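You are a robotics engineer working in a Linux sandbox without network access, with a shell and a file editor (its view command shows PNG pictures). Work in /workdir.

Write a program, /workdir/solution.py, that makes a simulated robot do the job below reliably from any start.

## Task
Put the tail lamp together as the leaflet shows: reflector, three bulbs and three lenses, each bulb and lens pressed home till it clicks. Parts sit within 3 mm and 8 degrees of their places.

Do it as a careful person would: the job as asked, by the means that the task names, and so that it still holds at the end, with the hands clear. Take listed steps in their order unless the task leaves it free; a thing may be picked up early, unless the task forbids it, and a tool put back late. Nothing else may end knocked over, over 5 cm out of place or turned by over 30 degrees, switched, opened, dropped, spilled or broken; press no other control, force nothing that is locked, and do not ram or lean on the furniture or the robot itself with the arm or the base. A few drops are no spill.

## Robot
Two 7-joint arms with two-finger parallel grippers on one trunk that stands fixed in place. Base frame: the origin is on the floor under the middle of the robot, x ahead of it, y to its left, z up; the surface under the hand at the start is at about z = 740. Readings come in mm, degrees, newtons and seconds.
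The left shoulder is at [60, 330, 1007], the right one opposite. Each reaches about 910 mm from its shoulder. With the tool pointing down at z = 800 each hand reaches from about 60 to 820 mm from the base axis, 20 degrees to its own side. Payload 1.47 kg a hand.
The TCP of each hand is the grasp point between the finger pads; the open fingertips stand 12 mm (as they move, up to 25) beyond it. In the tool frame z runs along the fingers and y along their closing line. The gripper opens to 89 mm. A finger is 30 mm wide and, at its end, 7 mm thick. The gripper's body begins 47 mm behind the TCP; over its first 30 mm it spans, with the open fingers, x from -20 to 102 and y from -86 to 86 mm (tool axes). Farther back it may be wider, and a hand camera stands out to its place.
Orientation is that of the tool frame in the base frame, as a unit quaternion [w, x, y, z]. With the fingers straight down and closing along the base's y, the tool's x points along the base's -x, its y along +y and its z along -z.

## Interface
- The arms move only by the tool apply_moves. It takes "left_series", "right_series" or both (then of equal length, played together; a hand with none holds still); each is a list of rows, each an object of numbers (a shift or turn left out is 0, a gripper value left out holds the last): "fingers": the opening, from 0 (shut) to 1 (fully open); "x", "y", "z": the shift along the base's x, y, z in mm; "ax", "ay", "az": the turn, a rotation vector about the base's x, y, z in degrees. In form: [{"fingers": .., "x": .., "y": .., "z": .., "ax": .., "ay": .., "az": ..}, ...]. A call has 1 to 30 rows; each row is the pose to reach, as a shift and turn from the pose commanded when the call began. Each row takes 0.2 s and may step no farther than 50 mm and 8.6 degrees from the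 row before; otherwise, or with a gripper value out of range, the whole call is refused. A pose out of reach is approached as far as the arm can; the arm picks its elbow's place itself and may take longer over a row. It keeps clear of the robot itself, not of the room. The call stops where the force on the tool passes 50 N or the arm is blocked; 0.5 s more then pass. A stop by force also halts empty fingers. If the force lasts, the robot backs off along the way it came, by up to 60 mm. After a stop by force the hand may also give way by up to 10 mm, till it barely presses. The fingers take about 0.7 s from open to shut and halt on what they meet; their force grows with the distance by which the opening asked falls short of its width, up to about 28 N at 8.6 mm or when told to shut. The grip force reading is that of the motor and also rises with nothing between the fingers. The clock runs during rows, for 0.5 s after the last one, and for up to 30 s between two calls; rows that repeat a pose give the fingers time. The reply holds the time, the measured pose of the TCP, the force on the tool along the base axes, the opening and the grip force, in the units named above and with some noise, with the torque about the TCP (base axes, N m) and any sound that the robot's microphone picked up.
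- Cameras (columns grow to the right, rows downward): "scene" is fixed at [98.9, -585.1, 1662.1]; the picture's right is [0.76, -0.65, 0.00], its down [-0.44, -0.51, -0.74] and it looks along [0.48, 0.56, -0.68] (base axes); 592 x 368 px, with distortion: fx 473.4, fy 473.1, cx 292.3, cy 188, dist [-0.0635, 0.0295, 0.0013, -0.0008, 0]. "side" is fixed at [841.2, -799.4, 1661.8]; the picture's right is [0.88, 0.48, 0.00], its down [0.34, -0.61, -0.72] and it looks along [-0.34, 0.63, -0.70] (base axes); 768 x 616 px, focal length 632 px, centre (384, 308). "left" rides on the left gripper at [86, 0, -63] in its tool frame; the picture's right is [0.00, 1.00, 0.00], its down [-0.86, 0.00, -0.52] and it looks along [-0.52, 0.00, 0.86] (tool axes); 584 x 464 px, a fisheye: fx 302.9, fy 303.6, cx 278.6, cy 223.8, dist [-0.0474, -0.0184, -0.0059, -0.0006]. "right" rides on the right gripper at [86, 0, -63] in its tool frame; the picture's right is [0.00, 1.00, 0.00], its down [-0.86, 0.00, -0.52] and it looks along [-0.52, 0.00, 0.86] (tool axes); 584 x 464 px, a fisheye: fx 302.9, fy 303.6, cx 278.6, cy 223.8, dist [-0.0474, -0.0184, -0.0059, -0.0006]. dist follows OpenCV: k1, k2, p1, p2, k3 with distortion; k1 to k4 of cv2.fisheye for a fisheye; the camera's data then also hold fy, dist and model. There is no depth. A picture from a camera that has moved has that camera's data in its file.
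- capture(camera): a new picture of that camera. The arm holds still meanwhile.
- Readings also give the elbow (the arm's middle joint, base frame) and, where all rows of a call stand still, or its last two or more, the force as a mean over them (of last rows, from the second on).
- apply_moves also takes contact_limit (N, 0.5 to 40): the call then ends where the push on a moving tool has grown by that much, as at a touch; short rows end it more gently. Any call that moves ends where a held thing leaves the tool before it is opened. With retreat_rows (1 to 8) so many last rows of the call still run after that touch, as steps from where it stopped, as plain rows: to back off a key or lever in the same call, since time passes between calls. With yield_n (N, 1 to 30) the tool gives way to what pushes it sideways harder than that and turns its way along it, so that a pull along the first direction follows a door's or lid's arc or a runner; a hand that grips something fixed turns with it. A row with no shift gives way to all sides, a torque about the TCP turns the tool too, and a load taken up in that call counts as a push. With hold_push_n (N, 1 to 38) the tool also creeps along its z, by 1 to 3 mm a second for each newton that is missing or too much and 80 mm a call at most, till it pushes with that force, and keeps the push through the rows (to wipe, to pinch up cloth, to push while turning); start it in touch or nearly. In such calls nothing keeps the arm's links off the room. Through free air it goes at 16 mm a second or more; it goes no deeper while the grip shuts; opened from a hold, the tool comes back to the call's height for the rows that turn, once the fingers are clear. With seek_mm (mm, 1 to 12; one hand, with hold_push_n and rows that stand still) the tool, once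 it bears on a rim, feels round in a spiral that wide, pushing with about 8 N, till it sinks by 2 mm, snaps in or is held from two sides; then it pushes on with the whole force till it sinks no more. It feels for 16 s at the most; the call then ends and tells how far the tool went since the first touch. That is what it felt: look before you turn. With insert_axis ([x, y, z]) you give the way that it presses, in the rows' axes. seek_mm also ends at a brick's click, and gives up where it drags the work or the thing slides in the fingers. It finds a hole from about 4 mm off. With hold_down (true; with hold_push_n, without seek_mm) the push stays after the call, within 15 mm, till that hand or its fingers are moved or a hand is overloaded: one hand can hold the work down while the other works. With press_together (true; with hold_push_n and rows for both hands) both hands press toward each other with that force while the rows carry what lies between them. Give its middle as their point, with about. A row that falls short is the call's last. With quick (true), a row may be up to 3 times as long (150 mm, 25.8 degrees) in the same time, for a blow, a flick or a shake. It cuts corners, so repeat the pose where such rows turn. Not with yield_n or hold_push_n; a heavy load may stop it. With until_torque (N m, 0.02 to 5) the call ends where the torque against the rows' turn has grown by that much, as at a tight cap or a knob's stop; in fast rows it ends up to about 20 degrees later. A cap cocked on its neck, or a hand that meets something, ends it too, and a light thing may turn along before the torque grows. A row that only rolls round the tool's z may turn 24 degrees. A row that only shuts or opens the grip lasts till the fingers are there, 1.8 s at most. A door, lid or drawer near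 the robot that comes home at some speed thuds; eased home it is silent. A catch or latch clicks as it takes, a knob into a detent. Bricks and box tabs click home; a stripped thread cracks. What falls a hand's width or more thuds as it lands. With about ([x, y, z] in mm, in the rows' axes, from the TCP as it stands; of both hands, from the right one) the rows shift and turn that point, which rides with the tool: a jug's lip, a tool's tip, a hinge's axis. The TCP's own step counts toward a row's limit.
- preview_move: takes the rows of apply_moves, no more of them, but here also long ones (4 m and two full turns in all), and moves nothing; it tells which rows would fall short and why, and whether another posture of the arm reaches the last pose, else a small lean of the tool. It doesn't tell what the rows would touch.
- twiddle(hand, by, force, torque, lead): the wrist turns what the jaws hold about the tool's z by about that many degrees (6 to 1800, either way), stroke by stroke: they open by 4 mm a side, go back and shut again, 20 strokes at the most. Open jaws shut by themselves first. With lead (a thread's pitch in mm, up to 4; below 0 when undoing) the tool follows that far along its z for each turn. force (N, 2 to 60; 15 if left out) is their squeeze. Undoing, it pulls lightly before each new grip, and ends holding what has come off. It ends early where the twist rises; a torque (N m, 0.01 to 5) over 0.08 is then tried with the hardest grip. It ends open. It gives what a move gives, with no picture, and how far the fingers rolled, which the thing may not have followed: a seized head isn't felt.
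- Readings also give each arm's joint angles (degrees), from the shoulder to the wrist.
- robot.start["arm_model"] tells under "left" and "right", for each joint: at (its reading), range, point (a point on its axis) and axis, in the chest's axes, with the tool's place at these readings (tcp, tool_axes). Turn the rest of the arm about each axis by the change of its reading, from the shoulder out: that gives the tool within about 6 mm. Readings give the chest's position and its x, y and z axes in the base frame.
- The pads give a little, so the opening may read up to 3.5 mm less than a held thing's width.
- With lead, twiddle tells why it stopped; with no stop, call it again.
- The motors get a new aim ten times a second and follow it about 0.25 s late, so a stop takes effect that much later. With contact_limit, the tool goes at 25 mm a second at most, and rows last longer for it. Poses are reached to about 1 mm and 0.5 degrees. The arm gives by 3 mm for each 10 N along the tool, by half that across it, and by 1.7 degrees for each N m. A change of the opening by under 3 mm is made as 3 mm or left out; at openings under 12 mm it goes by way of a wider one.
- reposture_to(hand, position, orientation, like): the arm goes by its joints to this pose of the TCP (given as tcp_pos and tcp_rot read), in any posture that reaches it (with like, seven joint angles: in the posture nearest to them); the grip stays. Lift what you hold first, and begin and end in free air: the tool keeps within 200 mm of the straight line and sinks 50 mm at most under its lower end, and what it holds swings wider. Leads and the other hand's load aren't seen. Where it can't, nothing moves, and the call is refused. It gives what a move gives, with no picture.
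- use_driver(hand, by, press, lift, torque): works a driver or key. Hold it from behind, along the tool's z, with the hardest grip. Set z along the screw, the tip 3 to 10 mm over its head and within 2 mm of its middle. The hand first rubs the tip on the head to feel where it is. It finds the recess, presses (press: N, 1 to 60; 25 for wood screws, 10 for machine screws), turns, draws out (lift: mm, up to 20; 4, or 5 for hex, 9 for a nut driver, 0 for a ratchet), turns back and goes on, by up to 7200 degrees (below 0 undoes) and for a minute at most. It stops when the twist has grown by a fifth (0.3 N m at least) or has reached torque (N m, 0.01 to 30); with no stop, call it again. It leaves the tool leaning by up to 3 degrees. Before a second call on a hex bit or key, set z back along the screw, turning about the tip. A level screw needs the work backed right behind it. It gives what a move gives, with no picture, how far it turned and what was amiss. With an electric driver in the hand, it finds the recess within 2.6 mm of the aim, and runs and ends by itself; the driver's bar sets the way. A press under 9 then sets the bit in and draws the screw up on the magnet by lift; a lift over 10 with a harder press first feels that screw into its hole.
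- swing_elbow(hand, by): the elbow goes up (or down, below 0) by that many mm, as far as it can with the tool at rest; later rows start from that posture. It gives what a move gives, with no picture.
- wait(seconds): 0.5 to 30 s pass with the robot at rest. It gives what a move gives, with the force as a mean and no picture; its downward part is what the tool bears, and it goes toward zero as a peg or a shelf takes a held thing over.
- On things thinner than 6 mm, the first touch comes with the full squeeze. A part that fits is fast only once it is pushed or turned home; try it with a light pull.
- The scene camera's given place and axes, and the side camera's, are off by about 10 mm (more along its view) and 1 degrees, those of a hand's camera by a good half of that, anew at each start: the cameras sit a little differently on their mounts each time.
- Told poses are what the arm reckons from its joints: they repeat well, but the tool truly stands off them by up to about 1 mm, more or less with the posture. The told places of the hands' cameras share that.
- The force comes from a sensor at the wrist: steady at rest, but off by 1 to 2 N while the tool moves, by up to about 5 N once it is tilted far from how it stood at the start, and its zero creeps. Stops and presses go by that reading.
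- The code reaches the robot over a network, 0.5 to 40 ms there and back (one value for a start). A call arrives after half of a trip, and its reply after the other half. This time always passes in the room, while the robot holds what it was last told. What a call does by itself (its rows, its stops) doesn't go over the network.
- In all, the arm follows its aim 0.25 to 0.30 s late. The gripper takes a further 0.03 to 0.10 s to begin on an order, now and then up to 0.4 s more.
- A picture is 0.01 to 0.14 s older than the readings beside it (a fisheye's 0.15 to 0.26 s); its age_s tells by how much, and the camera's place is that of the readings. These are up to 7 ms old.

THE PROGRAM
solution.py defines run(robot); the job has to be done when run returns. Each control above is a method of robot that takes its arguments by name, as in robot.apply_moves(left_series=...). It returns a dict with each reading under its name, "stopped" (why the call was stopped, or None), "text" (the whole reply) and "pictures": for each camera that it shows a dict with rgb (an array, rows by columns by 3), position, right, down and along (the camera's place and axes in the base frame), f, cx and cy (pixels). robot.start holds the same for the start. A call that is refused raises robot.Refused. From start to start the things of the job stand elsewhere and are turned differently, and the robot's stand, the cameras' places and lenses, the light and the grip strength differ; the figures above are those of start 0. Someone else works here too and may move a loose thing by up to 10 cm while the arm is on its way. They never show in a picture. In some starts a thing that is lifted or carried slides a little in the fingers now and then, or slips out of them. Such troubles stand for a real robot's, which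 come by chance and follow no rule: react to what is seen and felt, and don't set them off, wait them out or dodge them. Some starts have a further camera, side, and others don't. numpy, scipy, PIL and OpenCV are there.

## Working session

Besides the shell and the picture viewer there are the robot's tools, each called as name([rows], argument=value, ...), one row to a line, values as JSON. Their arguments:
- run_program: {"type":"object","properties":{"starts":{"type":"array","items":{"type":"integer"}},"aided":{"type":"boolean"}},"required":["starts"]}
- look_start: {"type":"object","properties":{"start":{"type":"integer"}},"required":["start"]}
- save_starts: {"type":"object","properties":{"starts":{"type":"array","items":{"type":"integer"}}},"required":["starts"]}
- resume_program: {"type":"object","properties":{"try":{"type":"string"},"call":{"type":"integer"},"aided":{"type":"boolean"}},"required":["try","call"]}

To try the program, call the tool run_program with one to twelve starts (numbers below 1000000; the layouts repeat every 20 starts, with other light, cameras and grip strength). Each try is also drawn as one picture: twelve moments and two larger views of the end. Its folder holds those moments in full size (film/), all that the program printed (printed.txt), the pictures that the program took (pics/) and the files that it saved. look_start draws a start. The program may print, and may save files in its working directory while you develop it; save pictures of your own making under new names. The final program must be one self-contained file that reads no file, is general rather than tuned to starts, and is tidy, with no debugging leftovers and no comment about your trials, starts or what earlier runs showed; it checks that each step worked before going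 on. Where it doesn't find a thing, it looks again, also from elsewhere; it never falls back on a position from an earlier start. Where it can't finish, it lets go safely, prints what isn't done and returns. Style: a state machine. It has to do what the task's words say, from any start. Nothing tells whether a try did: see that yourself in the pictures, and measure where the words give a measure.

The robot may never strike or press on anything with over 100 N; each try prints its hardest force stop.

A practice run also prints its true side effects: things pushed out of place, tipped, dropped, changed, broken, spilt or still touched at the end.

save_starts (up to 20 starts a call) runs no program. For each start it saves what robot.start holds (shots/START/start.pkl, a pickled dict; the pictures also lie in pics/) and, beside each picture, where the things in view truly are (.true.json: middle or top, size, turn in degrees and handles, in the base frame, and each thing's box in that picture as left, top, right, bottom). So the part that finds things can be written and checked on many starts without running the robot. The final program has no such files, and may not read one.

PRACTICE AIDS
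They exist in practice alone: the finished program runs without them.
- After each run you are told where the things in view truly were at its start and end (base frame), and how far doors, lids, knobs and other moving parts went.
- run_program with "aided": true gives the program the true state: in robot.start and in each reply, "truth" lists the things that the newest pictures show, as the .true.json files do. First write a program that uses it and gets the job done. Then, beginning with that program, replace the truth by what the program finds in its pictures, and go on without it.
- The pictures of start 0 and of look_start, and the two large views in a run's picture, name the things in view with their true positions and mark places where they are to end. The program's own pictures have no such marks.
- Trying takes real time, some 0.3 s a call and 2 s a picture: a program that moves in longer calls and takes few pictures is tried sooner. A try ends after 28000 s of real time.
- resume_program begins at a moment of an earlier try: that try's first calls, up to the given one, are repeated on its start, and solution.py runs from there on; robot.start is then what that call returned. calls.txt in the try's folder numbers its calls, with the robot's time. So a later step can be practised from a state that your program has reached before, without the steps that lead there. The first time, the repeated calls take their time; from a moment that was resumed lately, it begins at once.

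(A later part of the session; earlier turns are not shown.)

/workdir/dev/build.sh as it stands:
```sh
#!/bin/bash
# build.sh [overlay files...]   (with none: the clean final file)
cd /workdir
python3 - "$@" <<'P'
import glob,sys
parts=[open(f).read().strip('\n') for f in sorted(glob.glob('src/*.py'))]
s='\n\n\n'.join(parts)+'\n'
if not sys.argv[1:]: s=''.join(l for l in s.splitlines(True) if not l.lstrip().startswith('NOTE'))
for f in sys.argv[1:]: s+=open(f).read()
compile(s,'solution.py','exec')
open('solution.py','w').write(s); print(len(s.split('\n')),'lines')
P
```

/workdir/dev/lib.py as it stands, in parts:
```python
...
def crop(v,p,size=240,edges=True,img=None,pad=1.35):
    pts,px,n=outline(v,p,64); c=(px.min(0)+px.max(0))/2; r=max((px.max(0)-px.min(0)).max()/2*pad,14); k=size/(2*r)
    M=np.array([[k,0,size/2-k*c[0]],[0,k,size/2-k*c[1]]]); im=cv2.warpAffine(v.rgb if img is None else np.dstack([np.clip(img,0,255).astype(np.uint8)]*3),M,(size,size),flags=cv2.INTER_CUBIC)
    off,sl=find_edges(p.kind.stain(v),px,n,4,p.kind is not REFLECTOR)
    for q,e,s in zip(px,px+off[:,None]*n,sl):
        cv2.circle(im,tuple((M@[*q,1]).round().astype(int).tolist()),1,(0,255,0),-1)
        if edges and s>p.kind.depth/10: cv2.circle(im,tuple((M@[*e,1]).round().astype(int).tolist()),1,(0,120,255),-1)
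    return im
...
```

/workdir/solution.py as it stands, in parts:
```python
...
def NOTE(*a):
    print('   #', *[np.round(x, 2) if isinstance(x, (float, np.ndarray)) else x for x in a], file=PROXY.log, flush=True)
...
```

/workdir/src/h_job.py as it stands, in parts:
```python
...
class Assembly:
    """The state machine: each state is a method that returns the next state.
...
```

```bash
cd /workdir && dev/build.sh && diff backup/clean_038.py solution.py; grep -c "NOTE\|truth" solution.py
```

```text
1707 lines
1614c1614
<             hand.rise(rim + 2.5 - self.gap())
---
>             hand.rise(rim + 4.5 - self.gap())
0
```

run_program(starts=[154,155,156,157,158,159,160,161,162,163,164,165])

```text
start 154: the program ran to its end; ended at 497 s after 358 calls; force stops 0; side effects: none; picture: runs/042_start154/film.png
truly, at the start (base frame, mm): reflector bowl middle [608.0, 41.0, 748.0], turned -115.0 degrees; stop lamp bulb middle [603.0, 272.0, 758.0], turned 70.0 degrees; tail lamp lens middle [585.0, 140.0, 765.0], turned 139.0 degrees; indicator bulb middle [700.0, -232.0, 755.0], turned -89.0 degrees; indicator bulb middle [665.0, -158.0, 755.0], turned 93.0 degrees; indicator lens middle [759.0, -154.0, 765.0], turned -112.0 degrees; indicator lens middle [780.0, 48.0, 765.0], turned 157.0 degrees; bulb holder middle [585.0, -120.0, 748.0], turned -90.0 degrees
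truly, at the end (base frame, mm): reflector bowl middle [691.0, 50.0, 794.0], turned -11.0 degrees; stop lamp bulb middle [690.0, 50.0, 806.0], turned 89.0 degrees; tail lamp lens middle [690.0, 50.0, 805.0], turned 90.0 degrees; indicator bulb middle [690.0, -50.0, 803.0], turned -87.0 degrees; indicator bulb middle [690.0, 150.0, 803.0], turned 90.0 degrees; indicator lens middle [690.0, -50.0, 805.0], turned -115.0 degrees; indicator lens middle [690.0, 150.0, 805.0], turned 160.0 degrees; bright drive sprocket middle [720.0, -515.0, 757.0], turned -90.0 degrees; sprocket board middle [720.0, -515.0, 747.0], turned -90.0 degrees; bulb holder middle [585.0, -120.0, 748.0], turned -90.0 degrees; door middle [51.0, 572.0, 999.0], turned to 0.0 degrees (shut 0.0, open 100.0)
truly, parts that move: door turns from 0 (shut) to 100 (open) degrees: 0 at the start, 0 to 0 on the way, 0 at the end
The reflector lies on its seat.
The stop bulb has clicked home.
The indicator bulb has clicked home.
The indicator bulb has clicked home.
The tail lens has clicked home.
The indicator lens has clicked home.
The indicator lens has clicked home.

start 155: the program ran to its end; ended at 486 s after 359 calls; force stops 0; side effects: none; picture: runs/042_start155/film.png
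truly, at the start (base frame, mm): reflector bowl middle [576.0, 300.0, 748.0], turned -1.0 degrees; stop lamp bulb middle [766.0, -26.0, 758.0], turned -64.0 degrees; tail lamp lens middle [591.0, 90.0, 765.0], turned -84.0 degrees; indicator bulb middle [523.0, -290.0, 755.0], turned 162.0 degrees; indicator bulb middle [540.0, -36.0, 755.0], turned -100.0 degrees; indicator lens middle [744.0, -167.0, 765.0], turned 24.0 degrees; indicator lens middle [759.0, -261.0, 765.0], turned -40.0 degrees; bright drive sprocket middle [720.0, -565.0, 757.0], turned -90.0 degrees; sprocket board middle [720.0, -565.0, 747.0], turned -90.0 degrees; distance tube middle [660.0, -905.0, 762.0], turned -90.0 degrees
truly, at the end (base frame, mm): reflector bowl middle [690.0, 0.0, 794.0], turned 44.0 degrees; stop lamp bulb middle [690.0, 0.0, 806.0], turned -88.0 degrees; tail lamp lens middle [690.0, 0.0, 805.0], turned -90.0 degrees; indicator bulb middle [690.0, -100.0, 803.0], turned 90.0 degrees; indicator bulb middle [690.0, 100.0, 803.0], turned -91.0 degrees; indicator lens middle [690.0, 100.0, 805.0], turned 84.0 degrees; indicator lens middle [690.0, -100.0, 805.0], turned -41.0 degrees; bulb holder middle [585.0, -170.0, 748.0], turned -90.0 degrees; bright drive sprocket middle [720.0, -565.0, 757.0], turned -90.0 degrees; sprocket board middle [720.0, -565.0, 747.0], turned -90.0 degrees; door middle [51.0, 522.0, 999.0], turned to 0.0 degrees (shut 0.0, open 100.0)
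truly, parts that move: door turns from 0 (shut) to 100 (open) degrees: 0 at the start, 0 to 0 on the way, 0 at the end
The reflector lies on its seat.
The stop bulb has clicked home.
The indicator bulb has clicked home.
The indicator bulb has clicked home.
The tail lens has clicked home.
The indicator lens has clicked home.
The indicator lens has clicked home.

start 156: the program ran to its end; ended at 507 s after 363 calls; force stops 0; side effects: none; picture: runs/042_start156/film.png
truly, at the start (base frame, mm): reflector bowl middle [588.0, 250.0, 748.0], turned -56.0 degrees; stop lamp bulb middle [662.0, -117.0, 758.0], turned 7.0 degrees; tail lamp lens middle [692.0, 282.0, 765.0], turned 51.0 degrees; indicator bulb middle [587.0, 95.0, 755.0], turned -99.0 degrees; indicator bulb middle [711.0, -99.0, 755.0], turned -32.0 degrees; indicator lens middle [726.0, -156.0, 765.0], turned 71.0 degrees; indicator lens middle [762.0, 34.0, 765.0], turned 75.0 degrees; bright drive sprocket middle [720.0, -515.0, 757.0], turned -90.0 degrees
truly, at the end (base frame, mm): reflector bowl middle [689.0, 50.0, 794.0], turned -56.0 degrees; stop lamp bulb middle [690.0, 50.0, 806.0], turned 89.0 degrees; tail lamp lens middle [690.0, 50.0, 805.0], turned 90.0 degrees; indicator bulb middle [690.0, 150.0, 803.0], turned -87.0 degrees; indicator bulb middle [690.0, -50.0, 803.0], turned -89.0 degrees; indicator lens middle [690.0, -50.0, 805.0], turned 71.0 degrees; indicator lens middle [690.0, 150.0, 805.0], turned 75.0 degrees; bright drive sprocket middle [720.0, -515.0, 757.0], turned -90.0 degrees; sprocket board middle [720.0, -515.0, 747.0], turned -90.0 degrees; bulb holder middle [585.0, -120.0, 748.0], turned -90.0 degrees; door middle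 [51.0, 572.0, 999.0], turned to 0.0 degrees (shut 0.0, open 100.0)
truly, parts that move: door turns from 0 (shut) to 100 (open) degrees: 0 at the start, 0 to 0 on the way, 0 at the end
The reflector lies on its seat.
The stop bulb has clicked home.
The indicator bulb has clicked home.
The indicator bulb has clicked home.
The tail lens has clicked home.
The indicator lens has clicked home.
The indicator lens has clicked home.

start 157: the program ran to its end; ended at 504 s after 370 calls; force stops 0; side effects: none; picture: runs/042_start157/film.png
truly, at the start (base frame, mm): reflector bowl middle [578.0, 335.0, 748.0], turned -59.0 degrees; stop lamp bulb middle [653.0, -241.0, 758.0], turned -125.0 degrees; tail lamp lens middle [590.0, 115.0, 765.0], turned 61.0 degrees; indicator bulb middle [546.0, 243.0, 755.0], turned -49.0 degrees; indicator bulb middle [553.0, 14.0, 755.0], turned -115.0 degrees; indicator lens middle [722.0, -157.0, 765.0], turned -104.0 degrees; indicator lens middle [780.0, 6.0, 765.0], turned 136.0 degrees; bright drive sprocket middle [720.0, -515.0, 757.0], turned -90.0 degrees; sprocket board middle [720.0, -515.0, 747.0], turned -90.0 degrees
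truly, at the end (base frame, mm): reflector bowl middle [690.0, 49.0, 794.0], turned -74.0 degrees; stop lamp bulb middle [690.0, 50.0, 806.0], turned -89.0 degrees; tail lamp lens middle [690.0, 50.0, 805.0], turned 90.0 degrees; indicator bulb middle [690.0, 150.0, 803.0], turned -93.0 degrees; indicator lens middle [690.0, -50.0, 805.0], turned -104.0 degrees; indicator lens middle [690.0, 150.0, 805.0], turned 135.0 degrees; bright drive sprocket middle [720.0, -515.0, 757.0], turned -90.0 degrees; sprocket board middle [720.0, -515.0, 747.0], turned -90.0 degrees; bulb holder middle [585.0, -120.0, 748.0], turned -90.0 degrees; door middle [51.0, 572.0, 999.0], turned to 0.0 degrees (shut 0.0, open 100.0)
truly, parts that move: door turns from 0 (shut) to 100 (open) degrees: 0 at the start, 0 to 0 on the way, 0 at the end
The reflector lies on its seat.
The stop bulb has clicked home.
The indicator bulb has clicked home.
The indicator bulb has clicked home.
The tail lens has clicked home.
The indicator lens has clicked home.
The indicator lens has clicked home.

start 158: the program ran to its end; ended at 603 s after 456 calls; force stops 0; side effects: none; picture: runs/042_start158/film.png
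truly, at the start (base frame, mm): reflector bowl middle [735.0, 278.0, 748.0], turned 23.0 degrees; stop lamp bulb middle [798.0, -89.0, 758.0], turned -139.0 degrees; tail lamp lens middle [636.0, 268.0, 765.0], turned 27.0 degrees; indicator bulb middle [639.0, -235.0, 755.0], turned -124.0 degrees; indicator bulb middle [544.0, -236.0, 755.0], turned -111.0 degrees; indicator lens middle [734.0, -145.0, 765.0], turned -176.0 degrees; indicator lens middle [583.0, 67.0, 765.0], turned 76.0 degrees; bright drive sprocket middle [720.0, -515.0, 757.0], turned -90.0 degrees; sprocket board middle [720.0, -515.0, 747.0], turned -90.0 degrees; distance tube middle [660.0, -855.0, 762.0], turned -90.0 degrees
truly, at the end (base frame, mm): reflector bowl middle [691.0, 50.0, 794.0], turned 23.0 degrees; stop lamp bulb middle [690.0, 50.0, 806.0], turned -89.0 degrees; tail lamp lens middle [690.0, 50.0, 805.0], turned 90.0 degrees; indicator lens middle [690.0, -50.0, 805.0], turned -176.0 degrees; indicator lens middle [690.0, 150.0, 805.0], turned 76.0 degrees; bright drive sprocket middle [720.0, -515.0, 757.0], turned -90.0 degrees; sprocket board middle [720.0, -515.0, 747.0], turned -90.0 degrees; bulb holder middle [585.0, -120.0, 748.0], turned -90.0 degrees; door middle [51.0, 572.0, 999.0], turned to 0.0 degrees (shut 0.0, open 100.0)
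truly, parts that move: door turns from 0 (shut) to 100 (open) degrees: 0 at the start, 0 to 0 on the way, 0 at the end
The reflector lies on its seat.
The stop bulb has clicked home.
The indicator bulb has clicked home.
The indicator bulb has clicked home.
The tail lens has clicked home.
The indicator lens has clicked home.
The indicator lens has clicked home.

start 159: the program ran to its end; ended at 575 s after 399 calls; force stops 0; side effects: none; picture: runs/042_start159/film.png
truly, at the start (base frame, mm): reflector bowl middle [726.0, 327.0, 748.0], turned 33.0 degrees; stop lamp bulb middle [526.0, -104.0, 758.0], turned -20.0 degrees; tail lamp lens middle [591.0, 194.0, 765.0], turned -129.0 degrees; indicator bulb middle [798.0, 31.0, 755.0], turned -57.0 degrees; indicator bulb middle [568.0, -244.0, 755.0], turned 82.0 degrees; indicator lens middle [566.0, 66.0, 765.0], turned -54.0 degrees; indicator lens middle [716.0, -165.0, 765.0], turned -168.0 degrees; bulb holder middle [585.0, -120.0, 748.0], turned -90.0 degrees
truly, at the end (base frame, mm): reflector bowl middle [690.0, 50.0, 794.0], turned 2.0 degrees; stop lamp bulb middle [690.0, 50.0, 806.0], turned -89.0 degrees; tail lamp lens middle [690.0, 50.0, 805.0], turned -90.0 degrees; indicator bulb middle [690.0, 150.0, 803.0], turned -89.0 degrees; indicator bulb middle [690.0, -50.0, 803.0], turned 89.0 degrees; indicator lens middle [690.0, 150.0, 805.0], turned -55.0 degrees; indicator lens middle [690.0, -50.0, 805.0], turned 176.0 degrees; bright drive sprocket middle [720.0, -515.0, 757.0], turned -90.0 degrees; sprocket board middle [720.0, -515.0, 747.0], turned -90.0 degrees; bulb holder middle [585.0, -120.0, 748.0], turned -90.0 degrees; door middle [51.0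, 572.0, 999.0], turned to 0.0 degrees (shut 0.0, open 100.0)
truly, parts that move: door turns from 0 (shut) to 100 (open) degrees: 0 at the start, 0 to 0 on the way, 0 at the end
reach: the reflector is no longer where it was
The reflector lies on its seat.
The stop bulb has clicked home.
The indicator bulb has clicked home.
The indicator bulb has clicked home.
The tail lens has clicked home.
The indicator lens has clicked home.
The indicator lens has clicked home.

start 160: the program ran to its end; ended at 491 s after 360 calls; force stops 0; side effects: none; picture: runs/042_start160/film.png
truly, at the start (base frame, mm): reflector bowl middle [594.0, 38.0, 748.0], turned -175.0 degrees; stop lamp bulb middle [656.0, -214.0, 758.0], turned 91.0 degrees; tail lamp lens middle [686.0, 278.0, 765.0], turned 72.0 degrees; indicator bulb middle [548.0, 71.0, 755.0], turned 94.0 degrees; indicator bulb middle [701.0, -158.0, 755.0], turned 4.0 degrees; indicator lens middle [771.0, -104.0, 765.0], turned 17.0 degrees; indicator lens middle [780.0, -236.0, 765.0], turned 130.0 degrees; bulb holder middle [585.0, -120.0, 748.0], turned -90.0 degrees
truly, at the end (base frame, mm): reflector bowl middle [690.0, 49.0, 794.0], turned -175.0 degrees; stop lamp bulb middle [690.0, 50.0, 806.0], turned 91.0 degrees; tail lamp lens middle [690.0, 50.0, 805.0], turned 90.0 degrees; indicator bulb middle [690.0, 150.0, 803.0], turned 90.0 degrees; indicator bulb middle [690.0, -50.0, 803.0], turned 89.0 degrees; indicator lens middle [690.0, 150.0, 805.0], turned 2.0 degrees; indicator lens middle [690.0, -50.0, 805.0], turned 130.0 degrees; bright drive sprocket middle [720.0, -515.0, 757.0], turned -90.0 degrees; sprocket board middle [720.0, -515.0, 747.0],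 turned -90.0 degrees; bulb holder middle [585.0, -120.0, 748.0], turned -90.0 degrees; door middle [51.0, 572.0, 999.0], turned to 0.0 degrees (shut 0.0, open 100.0)
truly, parts that move: door turns from 0 (shut) to 100 (open) degrees: 0 at the start, 0 to 0 on the way, 0 at the end
The reflector lies on its seat.
The stop bulb has clicked home.
The indicator bulb has clicked home.
The indicator bulb has clicked home.
The tail lens has clicked home.
The indicator lens has clicked home.
The indicator lens has clicked home.

start 161: the program ran to its end; ended at 498 s after 357 calls; force stops 0; side effects: none; picture: runs/042_start161/film.png
truly, at the start (base frame, mm): reflector bowl middle [587.0, 57.0, 748.0], turned -99.0 degrees; stop lamp bulb middle [675.0, -155.0, 758.0], turned 92.0 degrees; tail lamp lens middle [611.0, 248.0, 765.0], turned 153.0 degrees; indicator bulb middle [769.0, 42.0, 755.0], turned -30.0 degrees; indicator bulb middle [745.0, -148.0, 755.0], turned 140.0 degrees; indicator lens middle [686.0, -218.0, 765.0], turned -108.0 degrees; indicator lens middle [567.0, 141.0, 765.0], turned -65.0 degrees; bright drive sprocket middle [720.0, -515.0, 757.0], turned -90.0 degrees; distance tube middle [660.0, -855.0, 762.0], turned -90.0 degrees; sprocket board middle [720.0, -515.0, 747.0], turned -90.0 degrees
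truly, at the end (base frame, mm): stop lamp bulb middle [690.0, 50.0, 806.0], turned 91.0 degrees; tail lamp lens middle [690.0, 50.0, 805.0], turned 90.0 degrees; indicator bulb middle [690.0, -50.0, 803.0], turned 90.0 degrees; indicator lens middle [690.0, -50.0, 805.0], turned -108.0 degrees; indicator lens middle [690.0, 150.0, 805.0], turned -50.0 degrees; bright drive sprocket middle [720.0, -515.0, 757.0], turned -90.0 degrees; sprocket board middle [720.0, -515.0, 747.0], turned -90.0 degrees; bulb holder middle [585.0, -120.0, 748.0], turned -90.0 degrees; door middle [51.0, 572.0, 999.0], turned to 0.0 degrees (shut 0.0, open 100.0)
truly, parts that move: door turns from 0 (shut) to 100 (open) degrees: 0 at the start, 0 to 0 on the way, 0 at the end
The reflector lies on its seat.
The stop bulb has clicked home.
The indicator bulb has clicked home.
The indicator bulb has clicked home.
The tail lens has clicked home.
The indicator lens has clicked home.
The indicator lens has clicked home.

start 162: the program ran to its end; ended at 482 s after 357 calls; force stops 0; side effects: none; picture: runs/042_start162/film.png
truly, at the start (base frame, mm): reflector bowl middle [711.0, 257.0, 748.0], turned 87.0 degrees; stop lamp bulb middle [773.0, -60.0, 758.0], turned 178.0 degrees; tail lamp lens middle [636.0, 359.0, 765.0], turned -69.0 degrees; indicator bulb middle [640.0, -138.0, 755.0], turned -159.0 degrees; indicator bulb middle [538.0, -145.0, 755.0], turned -156.0 degrees; indicator lens middle [752.0, -177.0, 765.0], turned -48.0 degrees; indicator lens middle [568.0, 133.0, 765.0], turned -126.0 degrees; bulb holder middle [585.0, -120.0, 748.0], turned -90.0 degrees
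truly, at the end (base frame, mm): reflector bowl middle [690.0, 50.0, 794.0], turned 97.0 degrees; stop lamp bulb middle [690.0, 50.0, 806.0], turned -89.0 degrees; tail lamp lens middle [690.0, 50.0, 805.0], turned -90.0 degrees; indicator bulb middle [690.0, -50.0, 803.0], turned -90.0 degrees; indicator bulb middle [690.0, 150.0, 803.0], turned -87.0 degrees; indicator lens middle [690.0, -50.0, 805.0], turned -48.0 degrees; indicator lens middle [690.0, 150.0, 805.0], turned -126.0 degrees; bright drive sprocket middle [720.0, -515.0, 757.0], turned -90.0 degrees; sprocket board middle [720.0, -515.0, 747.0], turned -90.0 degrees; bulb holder middle [585.0, -120.0, 748.0], turned -90.0 degrees; door middle [51.0, 572.0, 999.0], turned to 0.0 degrees (shut 0.0, open 100.0)
truly, parts that move: door turns from 0 (shut) to 100 (open) degrees: 0 at the start, 0 to 0 on the way, 0 at the end
The reflector lies on its seat.
The stop bulb has clicked home.
The indicator bulb has clicked home.
The indicator bulb has clicked home.
The tail lens has clicked home.
The indicator lens has clicked home.
The indicator lens has clicked home.

start 163: the program ran to its end; ended at 439 s after 334 calls; force stops 0; side effects: none; picture: runs/042_start163/film.png
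truly, at the start (base frame, mm): reflector bowl middle [339.0, 554.0, 748.0], turned -17.0 degrees; stop lamp bulb middle [435.0, 427.0, 758.0], turned 50.0 degrees; tail lamp lens middle [248.0, 710.0, 765.0], turned -28.0 degrees; indicator bulb middle [662.0, 453.0, 755.0], turned 82.0 degrees; indicator bulb middle [406.0, 394.0, 755.0], turned 152.0 degrees; indicator lens middle [815.0, 434.0, 765.0], turned 133.0 degrees; indicator lens middle [671.0, 305.0, 765.0], turned -84.0 degrees; bulb holder middle [569.0, 258.0, 748.0], turned -45.0 degrees; lamp leaflet middle [654.0, 707.0, 873.0], turned -37.0 degrees
truly, at the end (base frame, mm): reflector bowl middle [523.0, 453.0, 794.0], turned -18.0 degrees; stop lamp bulb middle [523.0, 453.0, 806.0], turned 133.0 degrees; tail lamp lens middle [523.0, 453.0, 805.0], turned -45.0 degrees; indicator bulb middle [452.0, 523.0, 803.0], turned 137.0 degrees; indicator bulb middle [594.0, 382.0, 803.0], turned 138.0 degrees; indicator lens middle [452.0, 523.0, 805.0], turned 103.0 degrees; indicator lens middle [594.0, 382.0, 805.0], turned -84.0 degrees; lamp leaflet middle [654.0, 707.0, 873.0], turned -37.0 degrees; bulb holder middle [569.0, 258.0, 748.0], turned -45.0 degrees
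The reflector lies on its seat.
The stop bulb has clicked home.
The indicator bulb has clicked home.
The indicator bulb has clicked home.
The tail lens has clicked home.
The indicator lens has clicked home.
The indicator lens has clicked home.

start 164: the program ran to its end; ended at 735 s after 575 calls; force stops 0; side effects: none; picture: runs/042_start164/film.png
truly, at the start (base frame, mm): reflector bowl middle [734.0, 260.0, 748.0], turned 88.0 degrees; stop lamp bulb middle [611.0, -21.0, 758.0], turned -151.0 degrees; tail lamp lens middle [584.0, 142.0, 765.0], turned -106.0 degrees; indicator bulb middle [541.0, 28.0, 755.0], turned 117.0 degrees; indicator bulb middle [533.0, -100.0, 755.0], turned 177.0 degrees; indicator lens middle [693.0, -208.0, 765.0], turned 126.0 degrees; indicator lens middle [662.0, -312.0, 765.0], turned 144.0 degrees; bulb holder middle [585.0, -170.0, 748.0], turned -90.0 degrees
truly, at the end (base frame, mm): reflector bowl middle [690.0, -1.0, 794.0], turned 73.0 degrees; stop lamp bulb middle [690.0, 0.0, 806.0], turned -91.0 degrees; tail lamp lens middle [690.0, 0.0, 805.0], turned -90.0 degrees; indicator bulb middle [690.0, 100.0, 803.0], turned 88.0 degrees; indicator bulb middle [690.0, -100.0, 803.0], turned -89.0 degrees; indicator lens middle [690.0, 100.0, 805.0], turned 51.0 degrees; indicator lens middle [690.0, -100.0, 805.0], turned 144.0 degrees; bulb holder middle [585.0, -170.0, 748.0], turned -90.0 degrees; bright drive sprocket middle [720.0, -565.0, 757.0], turned -90.0 degrees; sprocket board middle [720.0, -565.0, 747.0], turned -90.0 degrees; door middle [51.0, 522.0, 999.0], turned to 0.0 degrees (shut 0.0, open 100.0)
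truly, parts that move: door turns from 0 (shut) to 100 (open) degrees: 0 at the start, 0 to 0 on the way, 0 at the end
The reflector lies on its seat.
The stop bulb has clicked home.
seat: the indicator bulb doesn't go in
The indicator bulb has clicked home.
The indicator bulb has clicked home.
The tail lens has clicked home.
The indicator lens has clicked home.
The indicator lens has clicked home.

start 165: the program ran to its end; ended at 513 s after 367 calls; force stops 0; side effects: none; picture: runs/042_start165/film.png
truly, at the start (base frame, mm): reflector bowl middle [693.0, 270.0, 748.0], turned 151.0 degrees; stop lamp bulb middle [600.0, 8.0, 758.0], turned -51.0 degrees; tail lamp lens middle [606.0, 280.0, 765.0], turned 88.0 degrees; indicator bulb middle [797.0, -89.0, 755.0], turned -155.0 degrees; indicator bulb middle [740.0, -216.0, 755.0], turned 178.0 degrees; indicator lens middle [608.0, 64.0, 765.0], turned -86.0 degrees; indicator lens middle [679.0, -194.0, 765.0], turned -163.0 degrees; distance tube middle [660.0, -855.0, 762.0], turned -90.0 degrees
truly, at the end (base frame, mm): reflector bowl middle [691.0, 49.0, 794.0], turned 151.0 degrees; stop lamp bulb middle [690.0, 50.0, 806.0], turned -90.0 degrees; tail lamp lens middle [690.0, 50.0, 805.0], turned 90.0 degrees; indicator bulb middle [690.0, 150.0, 803.0], turned -91.0 degrees; indicator bulb middle [690.0, -50.0, 803.0], turned -92.0 degrees; indicator lens middle [690.0, 150.0, 805.0], turned -86.0 degrees; indicator lens middle [690.0, -50.0, 805.0], turned -163.0 degrees; bright drive sprocket middle [720.0, -515.0, 757.0], turned -90.0 degrees; sprocket board middle [720.0, -515.0, 747.0], turned -90.0 degrees; bulb holder middle [585.0, -120.0, 748.0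], turned -90.0 degrees; door middle [51.0, 572.0, 999.0], turned to 0.0 degrees (shut 0.0, open 100.0)
truly, parts that move: door turns from 0 (shut) to 100 (open) degrees: 0 at the start, 0 to 0 on the way, 0 at the end
The reflector lies on its seat.
The stop bulb has clicked home.
The indicator bulb has clicked home.
The indicator bulb has clicked home.
The tail lens has clicked home.
The indicator lens has clicked home.
The indicator lens has clicked home.
```

```bash
cd /workdir && cp solution.py backup/clean_042.py && rm -rf backup/src_042 && cp -r src backup/src_042 && python3 - <<'P'
from PIL import Image, ImageDraw
import glob,re,os
# the picture that shows the lamp just before the red lens is fetched / the last bulb check
rows=[]
for s in (157,158,161):
    d=f'runs/042_start{s}'
    pics=sorted(glob.glob(d+'/pics/*_left.png')+glob.glob(d+'/pics/*_right.png'))
    print(s,len(pics),[os.path.basename(p)[:-4] for p in pics[-22:]])
P
```

```text
157 67 ['245_left', '251_left', '256_right', '261_right', '265_right', '272_right', '288_right', '292_left', '298_left', '301_left', '308_left', '327_left', '332_right', '337_right', '340_right', '348_right', '366_right', '370_left', '375_left', '378_left', '386_left', '411_left']
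158 67 ['344_right', '350_right', '355_left', '360_left', '364_left', '371_left', '390_left', '393_left', '398_left', '401_left', '409_left', '427_left', '430_left', '435_left', '438_left', '445_left', '462_left', '466_right', '472_right', '475_right', '482_right', '501_right']
161 67 ['242_left', '248_left', '253_left', '259_left', '262_left', '269_left', '285_left', '289_left', '294_left', '297_left', '304_left', '322_left', '326_left', '331_left', '334_left', '341_left', '358_left', '363_right', '368_right', '371_right', '378_right', '397_right']
```

View /workdir/runs/042_start161/film.png

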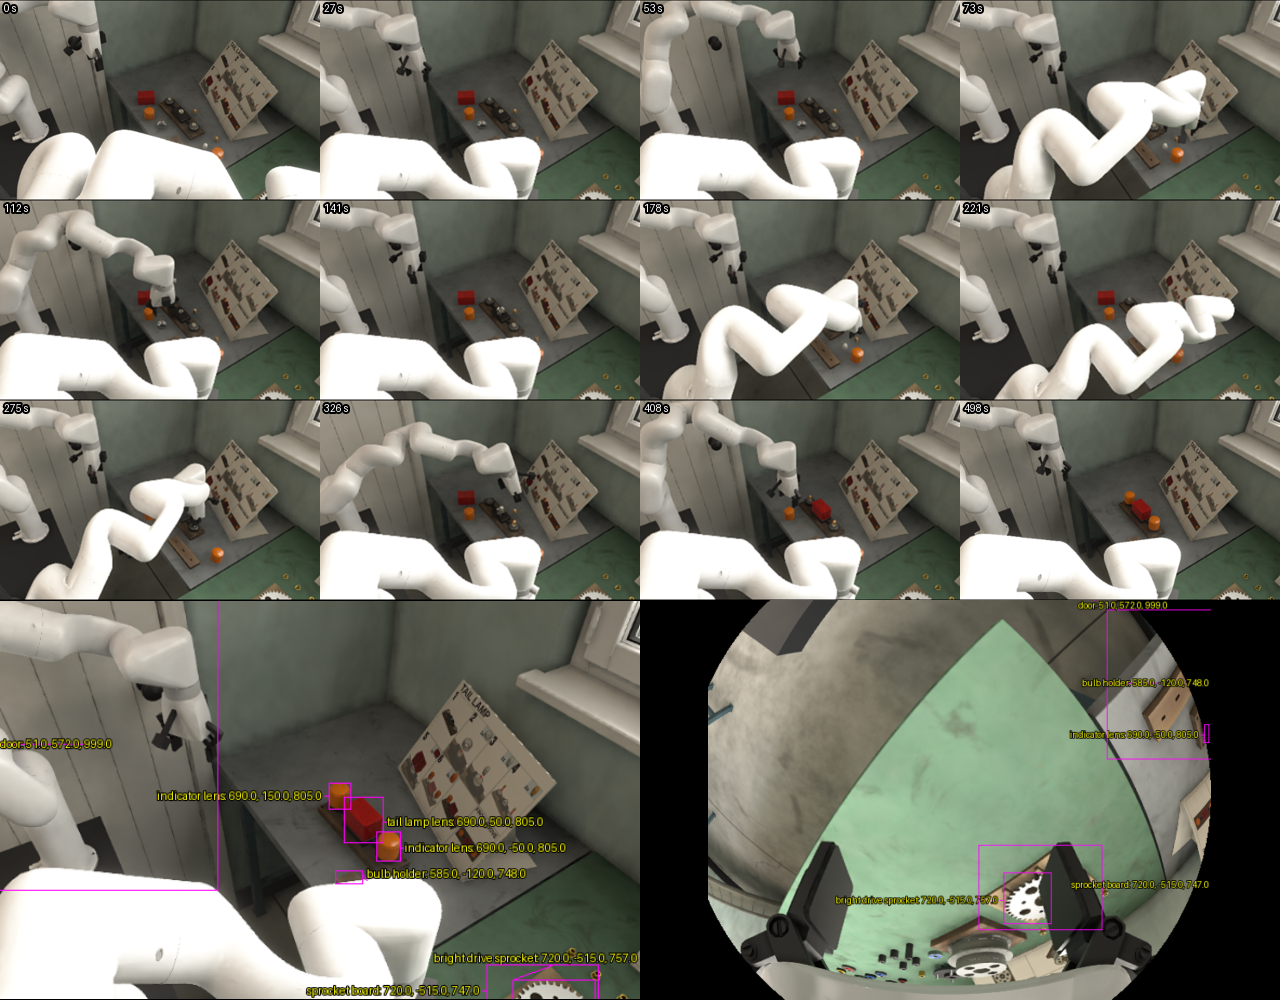

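```bash
cd /workdir && python3 - <<'P'
from PIL import Image, ImageDraw
import glob,os
o=Image.new('RGB',(3*467,3*371))
for r,s in enumerate((157,158,161)):
    d=f'runs/042_start{s}'
    pics=sorted(glob.glob(d+'/pics/*_left.png')+glob.glob(d+'/pics/*_right.png'))
    for c,k in enumerate((-16,-15,-11)):
        m=Image.open(pics[k]).resize((467,371)); ImageDraw.Draw(m).text((5,5),f'{s} {os.path.basename(pics[k])}',fill='yellow'); o.paste(m,(c*467,r*371))
o.save('/tmp/under.png')
P
awk '{printf "%s %s %s | ", $1,$2,$4} END{print ""}' runs/042_start164/calls.txt | tr '|' '\n' | grep -n "capture" | awk '{printf "%s@%s ", $2,$3}'; ls runs/042_start164/pics | grep png | tr '\n' ' '
```

```text
3@2.2 7@7.3 10@10.5 13@13.1 16@17.1 19@20.2 22@22.8 26@29.7 29@32.9 32@35.4 35@39.3 38@43.0 41@45.9 45@56.6 48@61.3 51@65.7 55@75.7 58@80.8 61@84.9 65@113.6 70@117.9 73@120.7 89@140.6 94@151.0 99@156.0 104@162.0 109@171.1 113@178.5 118@182.8 121@186.0 128@194.5 145@214.5 149@223.6 154@228.9 159@235.4 164@243.1 168@249.5 173@253.8 176@257.0 183@265.2 361@470.0 366@482.4 371@487.4 376@492.5 381@497.7 385@504.4 390@508.6 393@511.8 400@519.4 415@537.1 420@547.5 425@552.1 430@557.3 435@563.0 439@571.0 444@575.4 447@578.6 454@586.9 469@604.9 472@607.5 477@611.7 480@615.5 487@623.6 505@646.2 508@651.7 513@656.0 516@659.8 523@667.7 539@687.8 542@692.9 547@697.0 550@700.8 557@710.8 574@732.1 000_left.png 000_right.png 000_scene.png 000_side.png 003_left.png 008_left.png 011_left.png 015_left.png 019_left.png 022_left.png 026_left.png 031_right.png 034_right.png 038_right.png 041_right.png 045_right.png 048_right.png 054_left.png 058_left.png 061_left.png 067_right.png 071_right.png 075_right.png 081_left.png 086_left.png 090_left.png 108_left.png 114_right.png 120_right.png 126_right.png 132_right.png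 136_right.png 142_right.png 145_right.png 153_right.png 172_right.png 177_right.png 182_right.png 188_right.png 193_right.png 198_right.png 203_right.png 206_right.png 214_right.png 403_right.png 408_left.png 413_left.png 419_left.png 424_left.png 428_left.png 433_left.png 436_left.png 444_left.png 459_left.png 465_right.png 470_right.png 475_right.png 480_right.png 484_right.png 490_right.png 493_right.png 500_right.png 516_right.png 519_right.png 524_right.png 527_right.png 534_right.png 553_right.png 556_right.png 561_right.png 564_right.png 571_right.png 588_right.png 591_right.png 596_right.png 599_right.png 607_right.png 624_right.png 
```

View /tmp/under.png

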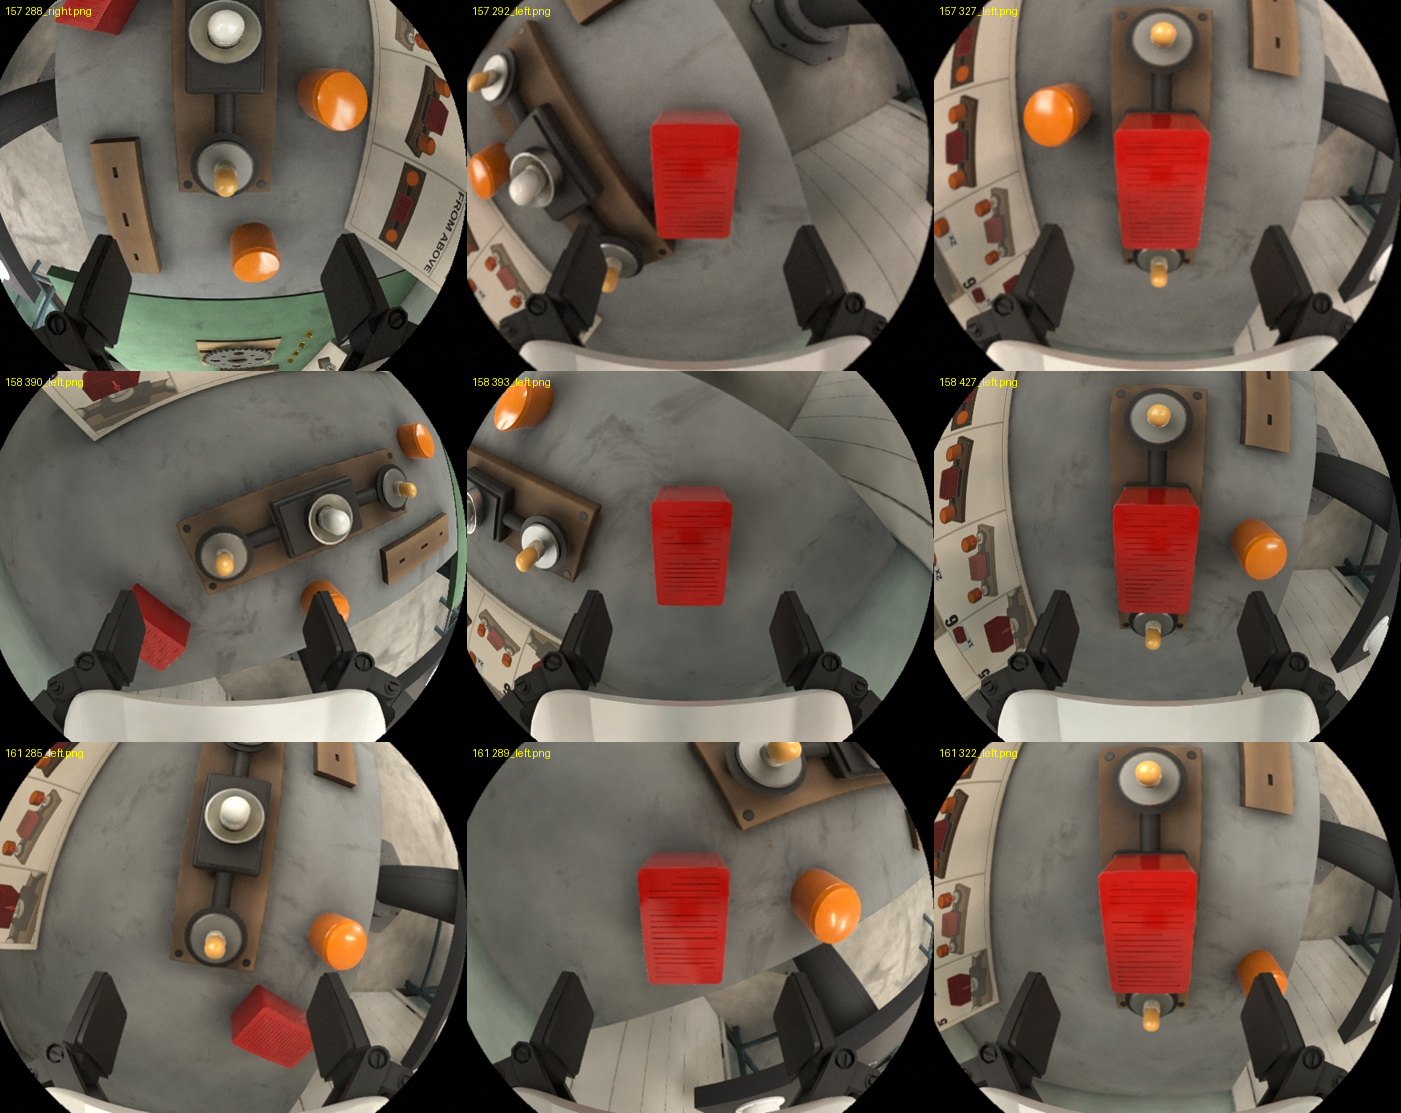

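```bash
cd /workdir && python3 - <<'P'
from PIL import Image, ImageDraw
import glob,os
names=['177_right','182_right','188_right','193_right','203_right','206_right','214_right','403_right','444_left']
o=Image.new('RGB',(3*500,3*400))
for i,n in enumerate(names):
    m=Image.open(f'runs/042_start164/pics/{n}.png').crop((154,140,404,340)).resize((500,400),Image.BICUBIC); ImageDraw.Draw(m).text((5,5),n,fill='yellow'); o.paste(m,((i%3)*500,(i//3)*400))
o.save('/tmp/b164.png')
P
cat src/e_blade.py
```

```text
# ---------------------------------------------------------------- a bulb's blade

BLADE_THICKNESS, WIRE_PLACE, WIRE_WIDTH = 3.0, 0.28, 0.6
BLADE_YAWS = np.arange(0, 180, 1.0)
BLUR, GRAIN = 0.75, 0.15


def blade_faces(eye, rays, bulb):
    """Which of these rays meet the blade's broad face, its narrow face, and a wire."""
    half = np.array([bulb.kind.blade / 2, BLADE_THICKNESS / 2, 6])
    eye, rays = (eye - bulb.foot) @ bulb.axes - [0, 0, 6], rays @ bulb.axes + 1e-9
    near, far = (-np.sign(rays) * half - eye) / rays, (np.sign(rays) * half - eye) / rays
    hit = near.max(-1) < far.min(-1)
    broad = hit & (near.argmax(-1) == 1)
    along = eye[0] + near[..., 1] * rays[..., 0]
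    wire = broad & (np.abs(np.abs(along) - WIRE_PLACE * bulb.kind.blade) < WIRE_WIDTH / 2)
    return np.dstack([broad, hit & ~broad, wire]).astype(np.float32)


def blade_evidence(view, bulb):
    """For each turn of the blade about the bulb's axis, how much of the picture there its faces explain."""
    toward = view.eye - bulb.foot
    aside = level(bearing(toward) + 90)
    across = np.array([aside, unit(np.cross(toward, aside))])
    reach = np.vstack([ring([0, 0, height], bulb.kind.blade / 2 + 3.5, 24)[0] for height in (-1, 6)]) @ bulb.axes.T @ across.T
    low, high = reach.min(0), reach.max(0)
    window = np.dstack(np.meshgrid(*(np.arange(a, b, GRAIN) for a, b in zip(low, high))))
    plane = bulb.foot + window @ across
    glass = np.zeros(view.open.shape, np.uint8)
    cv2.fillConvexPoly(glass, outline(view, bulb, 48)[1].round().astype(np.int32), 1)
    if bulb.lying:
        glass[view.warmth() > 0.13] = 1
    free = sample(view.open * (1 - cv2.dilate(glass, np.ones((7, 7), np.uint8))), view.project(plane), cv2.INTER_NEAREST) > 0
    free[1::2] = free[:, 1::2] = False
    if free.sum() < 300:
        return 0 * BLADE_YAWS
    shifts = grid(*[np.arange(-1, 1.01, 0.25)] * 2) @ across
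    seen = sample(view.brightness(), view.project(plane[free][:, None] + shifts), cv2.INTER_CUBIC)
    u, w = window[free].T / (high - low).max() * 2
    ground = np.linalg.qr(np.transpose([u ** i * w ** j for i in range(5) for j in range(5 - i)]))[0]
    seen -= ground @ (ground.T @ seen)
    blur = BLUR * np.linalg.norm(toward) / view.focal[0] / GRAIN
    rise = window[free] @ across @ bulb.axes[:, 2] / 10
    shares = []
    for yaw in BLADE_YAWS:
        faces = blade_faces(view.eye, plane - view.eye, Part(bulb.kind, bulb.foot, bulb.axes @ frame(yaw)))
        faces = cv2.GaussianBlur(faces, (0, 0), blur)[free]
        faces = np.c_[faces, faces[:, :2] * rise[:, None]]
        faces -= ground @ (ground.T @ faces)
        overlap = faces.T @ seen
        explained = (overlap * np.linalg.solve(faces.T @ faces + 0.1 * np.eye(5), overlap)).sum(0)
        shares.append(np.max(explained / (seen ** 2).sum(0)))
    return -np.log(1 - np.array(shares))


def fit_standing(views, bulb, obstacles):
    """A standing bulb fitted to close pictures, with the turn of its blade."""
    bulb = fit_outline(views, bulb, obstacles, bulb.table_motions(), shaded=True)[0]
    return bulb.turned(BLADE_YAWS[np.argmax(sum(blade_evidence(view, bulb) for view in views))])


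def fit_fallen(views, bulb, obstacles):
    """A lying bulb fitted to close pictures: the way round that shows a blade, its slight tilt and the blade's roll."""
    point = bulb.place((bulb.kind.profile[0][0] + bulb.kind.height) / 2 * UP) - bulb.kind.radius * UP
    fits = []
    for yaw in (bulb.yaw, bulb.yaw + 180):
        guess = lying_bulb(bulb.kind, point, yaw)
        motions = np.vstack([guess.table_motions(), np.r_[0.5 * UP, 0, 0, 0], np.r_[0, 0, 0, 3 * guess.axes[:, 1]]])
        fitted, share = fit_outline(views, guess, obstacles, motions, (7, 4, 2.5, 2, 2), True)
        evidence = np.mean([blade_evidence(view, fitted) for view in views], 0)
        NOTE('fallen', fitted.middle, round(fitted.yaw), np.degrees(np.arccos(fitted.axes[2, 2])), 'roll', evidence.argmax(), share, evidence.max())
        fits.append((evidence.max() + 2 * share, replace(fitted, axes=fitted.axes @ frame(BLADE_YAWS[evidence.argmax()]))))
    return max(fits, key=lambda fit: fit[0])[1]
```

View /tmp/b164.png

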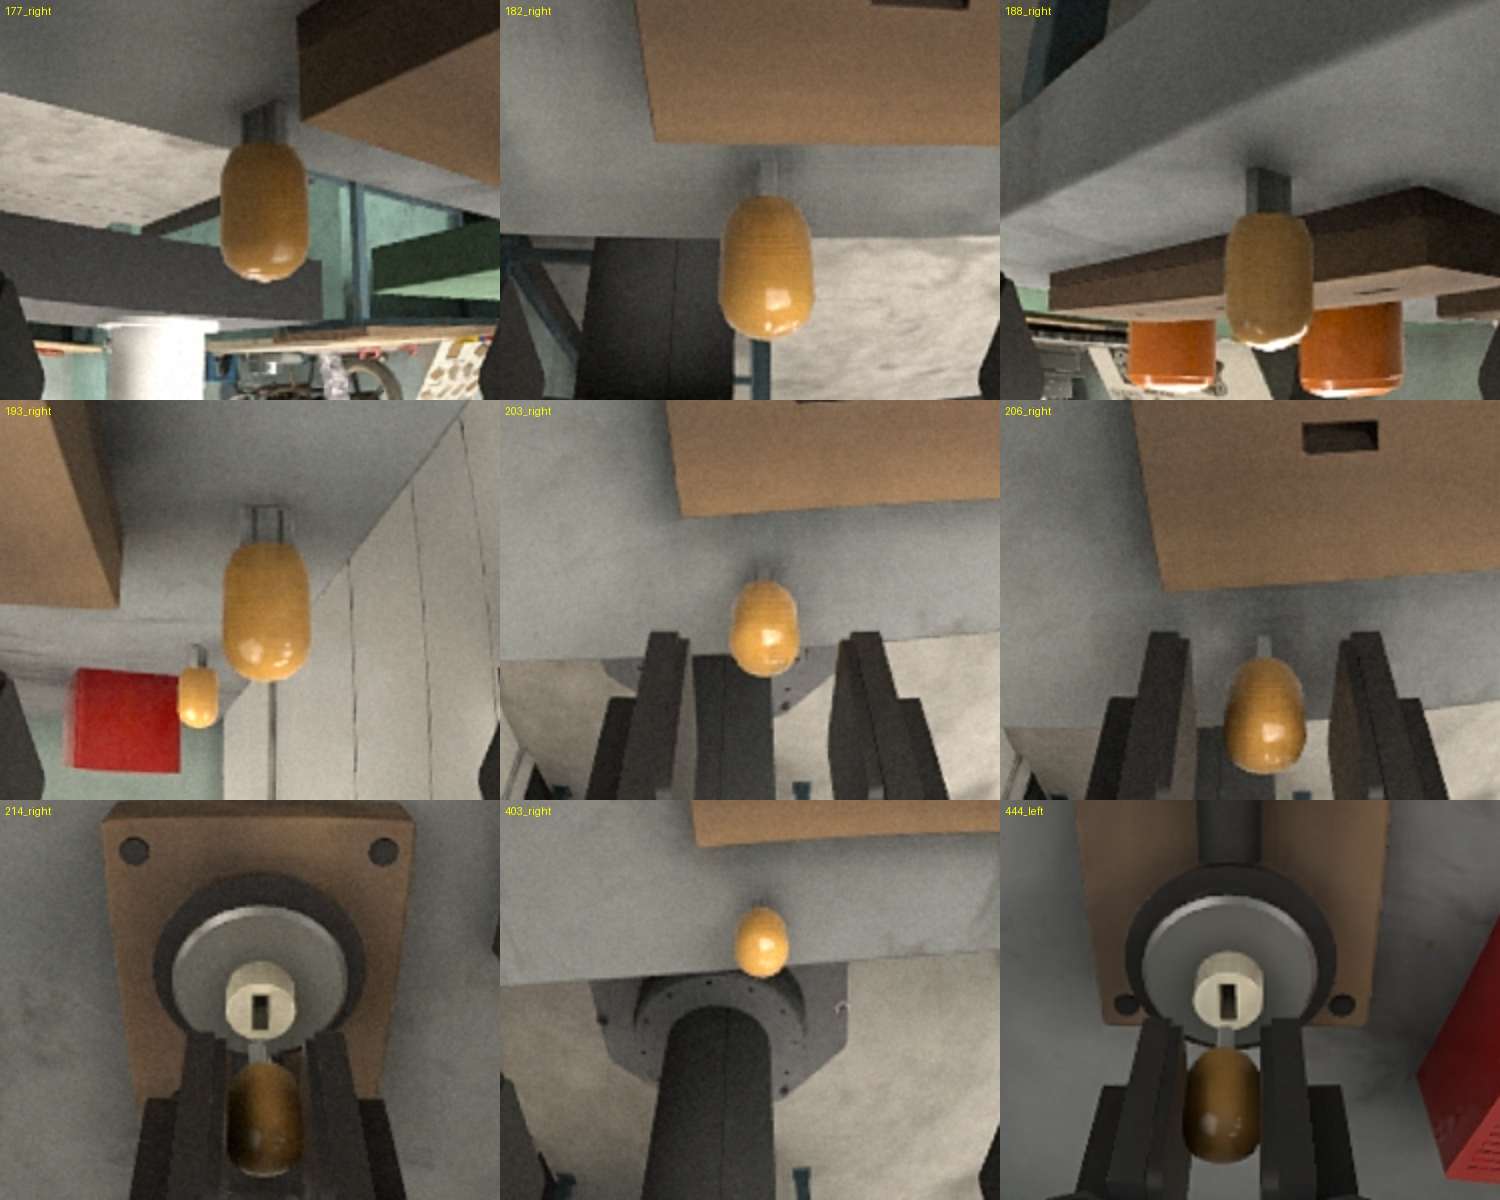

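```bash
cd /workdir && cat > dev/stop2.py <<'P'


_choose = Assembly.choose
Assembly.choose = lambda self: None if len(self.steps) <= 4 else _choose(self)
P
dev/build.sh dev/overlay.py dev/stop2.py
```

```text
1804 lines
```

run_program(starts=[164], aided=true)

```text
start 164: the program ran to its end; ended at 278 s after 195 calls; force stops 0; side effects: none; picture: runs/043_start164/film.png
truly, at the start (base frame, mm): reflector bowl middle [734.0, 260.0, 748.0], turned 88.0 degrees; stop lamp bulb middle [611.0, -21.0, 758.0], turned -151.0 degrees; tail lamp lens middle [584.0, 142.0, 765.0], turned -106.0 degrees; indicator bulb middle [541.0, 28.0, 755.0], turned 117.0 degrees; indicator bulb middle [533.0, -100.0, 755.0], turned 177.0 degrees; indicator lens middle [693.0, -208.0, 765.0], turned 126.0 degrees; indicator lens middle [662.0, -312.0, 765.0], turned 144.0 degrees; bulb holder middle [585.0, -170.0, 748.0], turned -90.0 degrees
truly, at the end (base frame, mm): reflector bowl middle [690.0, 0.0, 794.0], turned 88.0 degrees; stop lamp bulb middle [690.0, 0.0, 806.0], turned -91.0 degrees; tail lamp lens middle [584.0, 142.0, 765.0], turned -106.0 degrees; indicator bulb middle [541.0, 28.0, 755.0], turned 117.0 degrees; indicator bulb middle [690.0, -100.0, 803.0], turned 91.0 degrees; indicator lens middle [693.0, -208.0, 765.0], turned 126.0 degrees; indicator lens middle [662.0, -312.0, 765.0], turned 144.0 degrees; bulb holder middle [585.0, -170.0, 748.0], turned -90.0 degrees; lamp leaflet middle [971.0, -8.0, 873.0], turned -94.0 degrees; door middle [51.0, 522.0, 999.0], turned to 0.0 degrees (shut 0.0, open 100.0); flange nut middle [865.0, -485.0, 746.0], turned -90.0 degrees
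truly, parts that move: door turns from 0 (shut) to 100 (open) degrees: 0 at the start, 0 to 0 on the way, 0 at the end
The reflector lies on its seat.
The stop bulb has clicked home.
The indicator bulb has clicked home.
Not done: the indicator bulb isn't fitted.
Not done: the tail lens isn't fitted.
Not done: the indicator lens isn't fitted.
Not done: the indicator lens isn't fitted.
calls 195 views 41 real 303
```

```bash
cd /workdir && awk '/inspected/{n++} n>=2{print}' runs/043_start164/log.txt | grep -E "^ *#|^>>|carry|grip" | grep -v twist | cut -c1-200 | head -70
```

```text
   # inspected [ 533.34 -100.47  756.38] -184.96 -1.96
>> decide 161
   # plan indicator bulb right [ 533.34 -100.47  777.67  182.54    0.  ] [ 689.92 -100.19  824.67   97.54   -0.  ] 26.8 26.54 True
>> approach 161
   # sight indicator bulb [0.37 0.02 0.  ] 0.0 1.0
>> reach 165
   # sight indicator bulb [ 0.31 -0.04  0.  ] 0.0 0.92
   # sight indicator bulb [-0.26  0.17  0.  ] 0.0 0.86
>> grip 173
174 252.9 open_to/grip r [ 533.8 -100.3  778.4] F [ 0.2 -0.3  0.4] M [0.05 0.02 0.01] w 14.8 j [ 26  26   0 115   0  38  23] 
>> carry 174
175 254.8 travel/carry r [ 534.1 -100.2  878.7] F [0.1 0.2 0. ] M [-0.02  0.01  0.  ] w 14.8 j [ 26  16   0 112   0  52  23] 
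176 257.1 go_to/swing_to/travel/carry r [ 690.3 -100.5  878.3] F [ 0.  -0.2  0.1] M [0.03 0.   0.01] w 14.8 j [ 20  46   0  65   0  69 102] 
177 258.3 travel/carry r [ 689.8 -100.4  847.2] F [0.2 0.1 0.4] M [-0.01  0.02  0.  ] w 14.8 j [ 20  47   0  67   0  65 102] 
178 259.2 move/carry r [ 689.9 -100.   848.3] F [0.3 0.  0. ] M [0.   0.03 0.  ] w 14.8 j [ 20  47   0  67   0  65 102] 
>> seat 178
   # slide [-0. -0.  0.]
   # touch [-0.3, 0] 1.8 [ 0.04 -0.37  1.8 ]
>> press 183
   # pressed indicator bulb 1 [-1.3 -0.9 15. ] -0.1 [ 0.35 -0.23 -0.1 ]
>> release 190
>> check 192
   # check [ 0.4  -0.27  0.  ] 0.91
>> <lambda> 195
```

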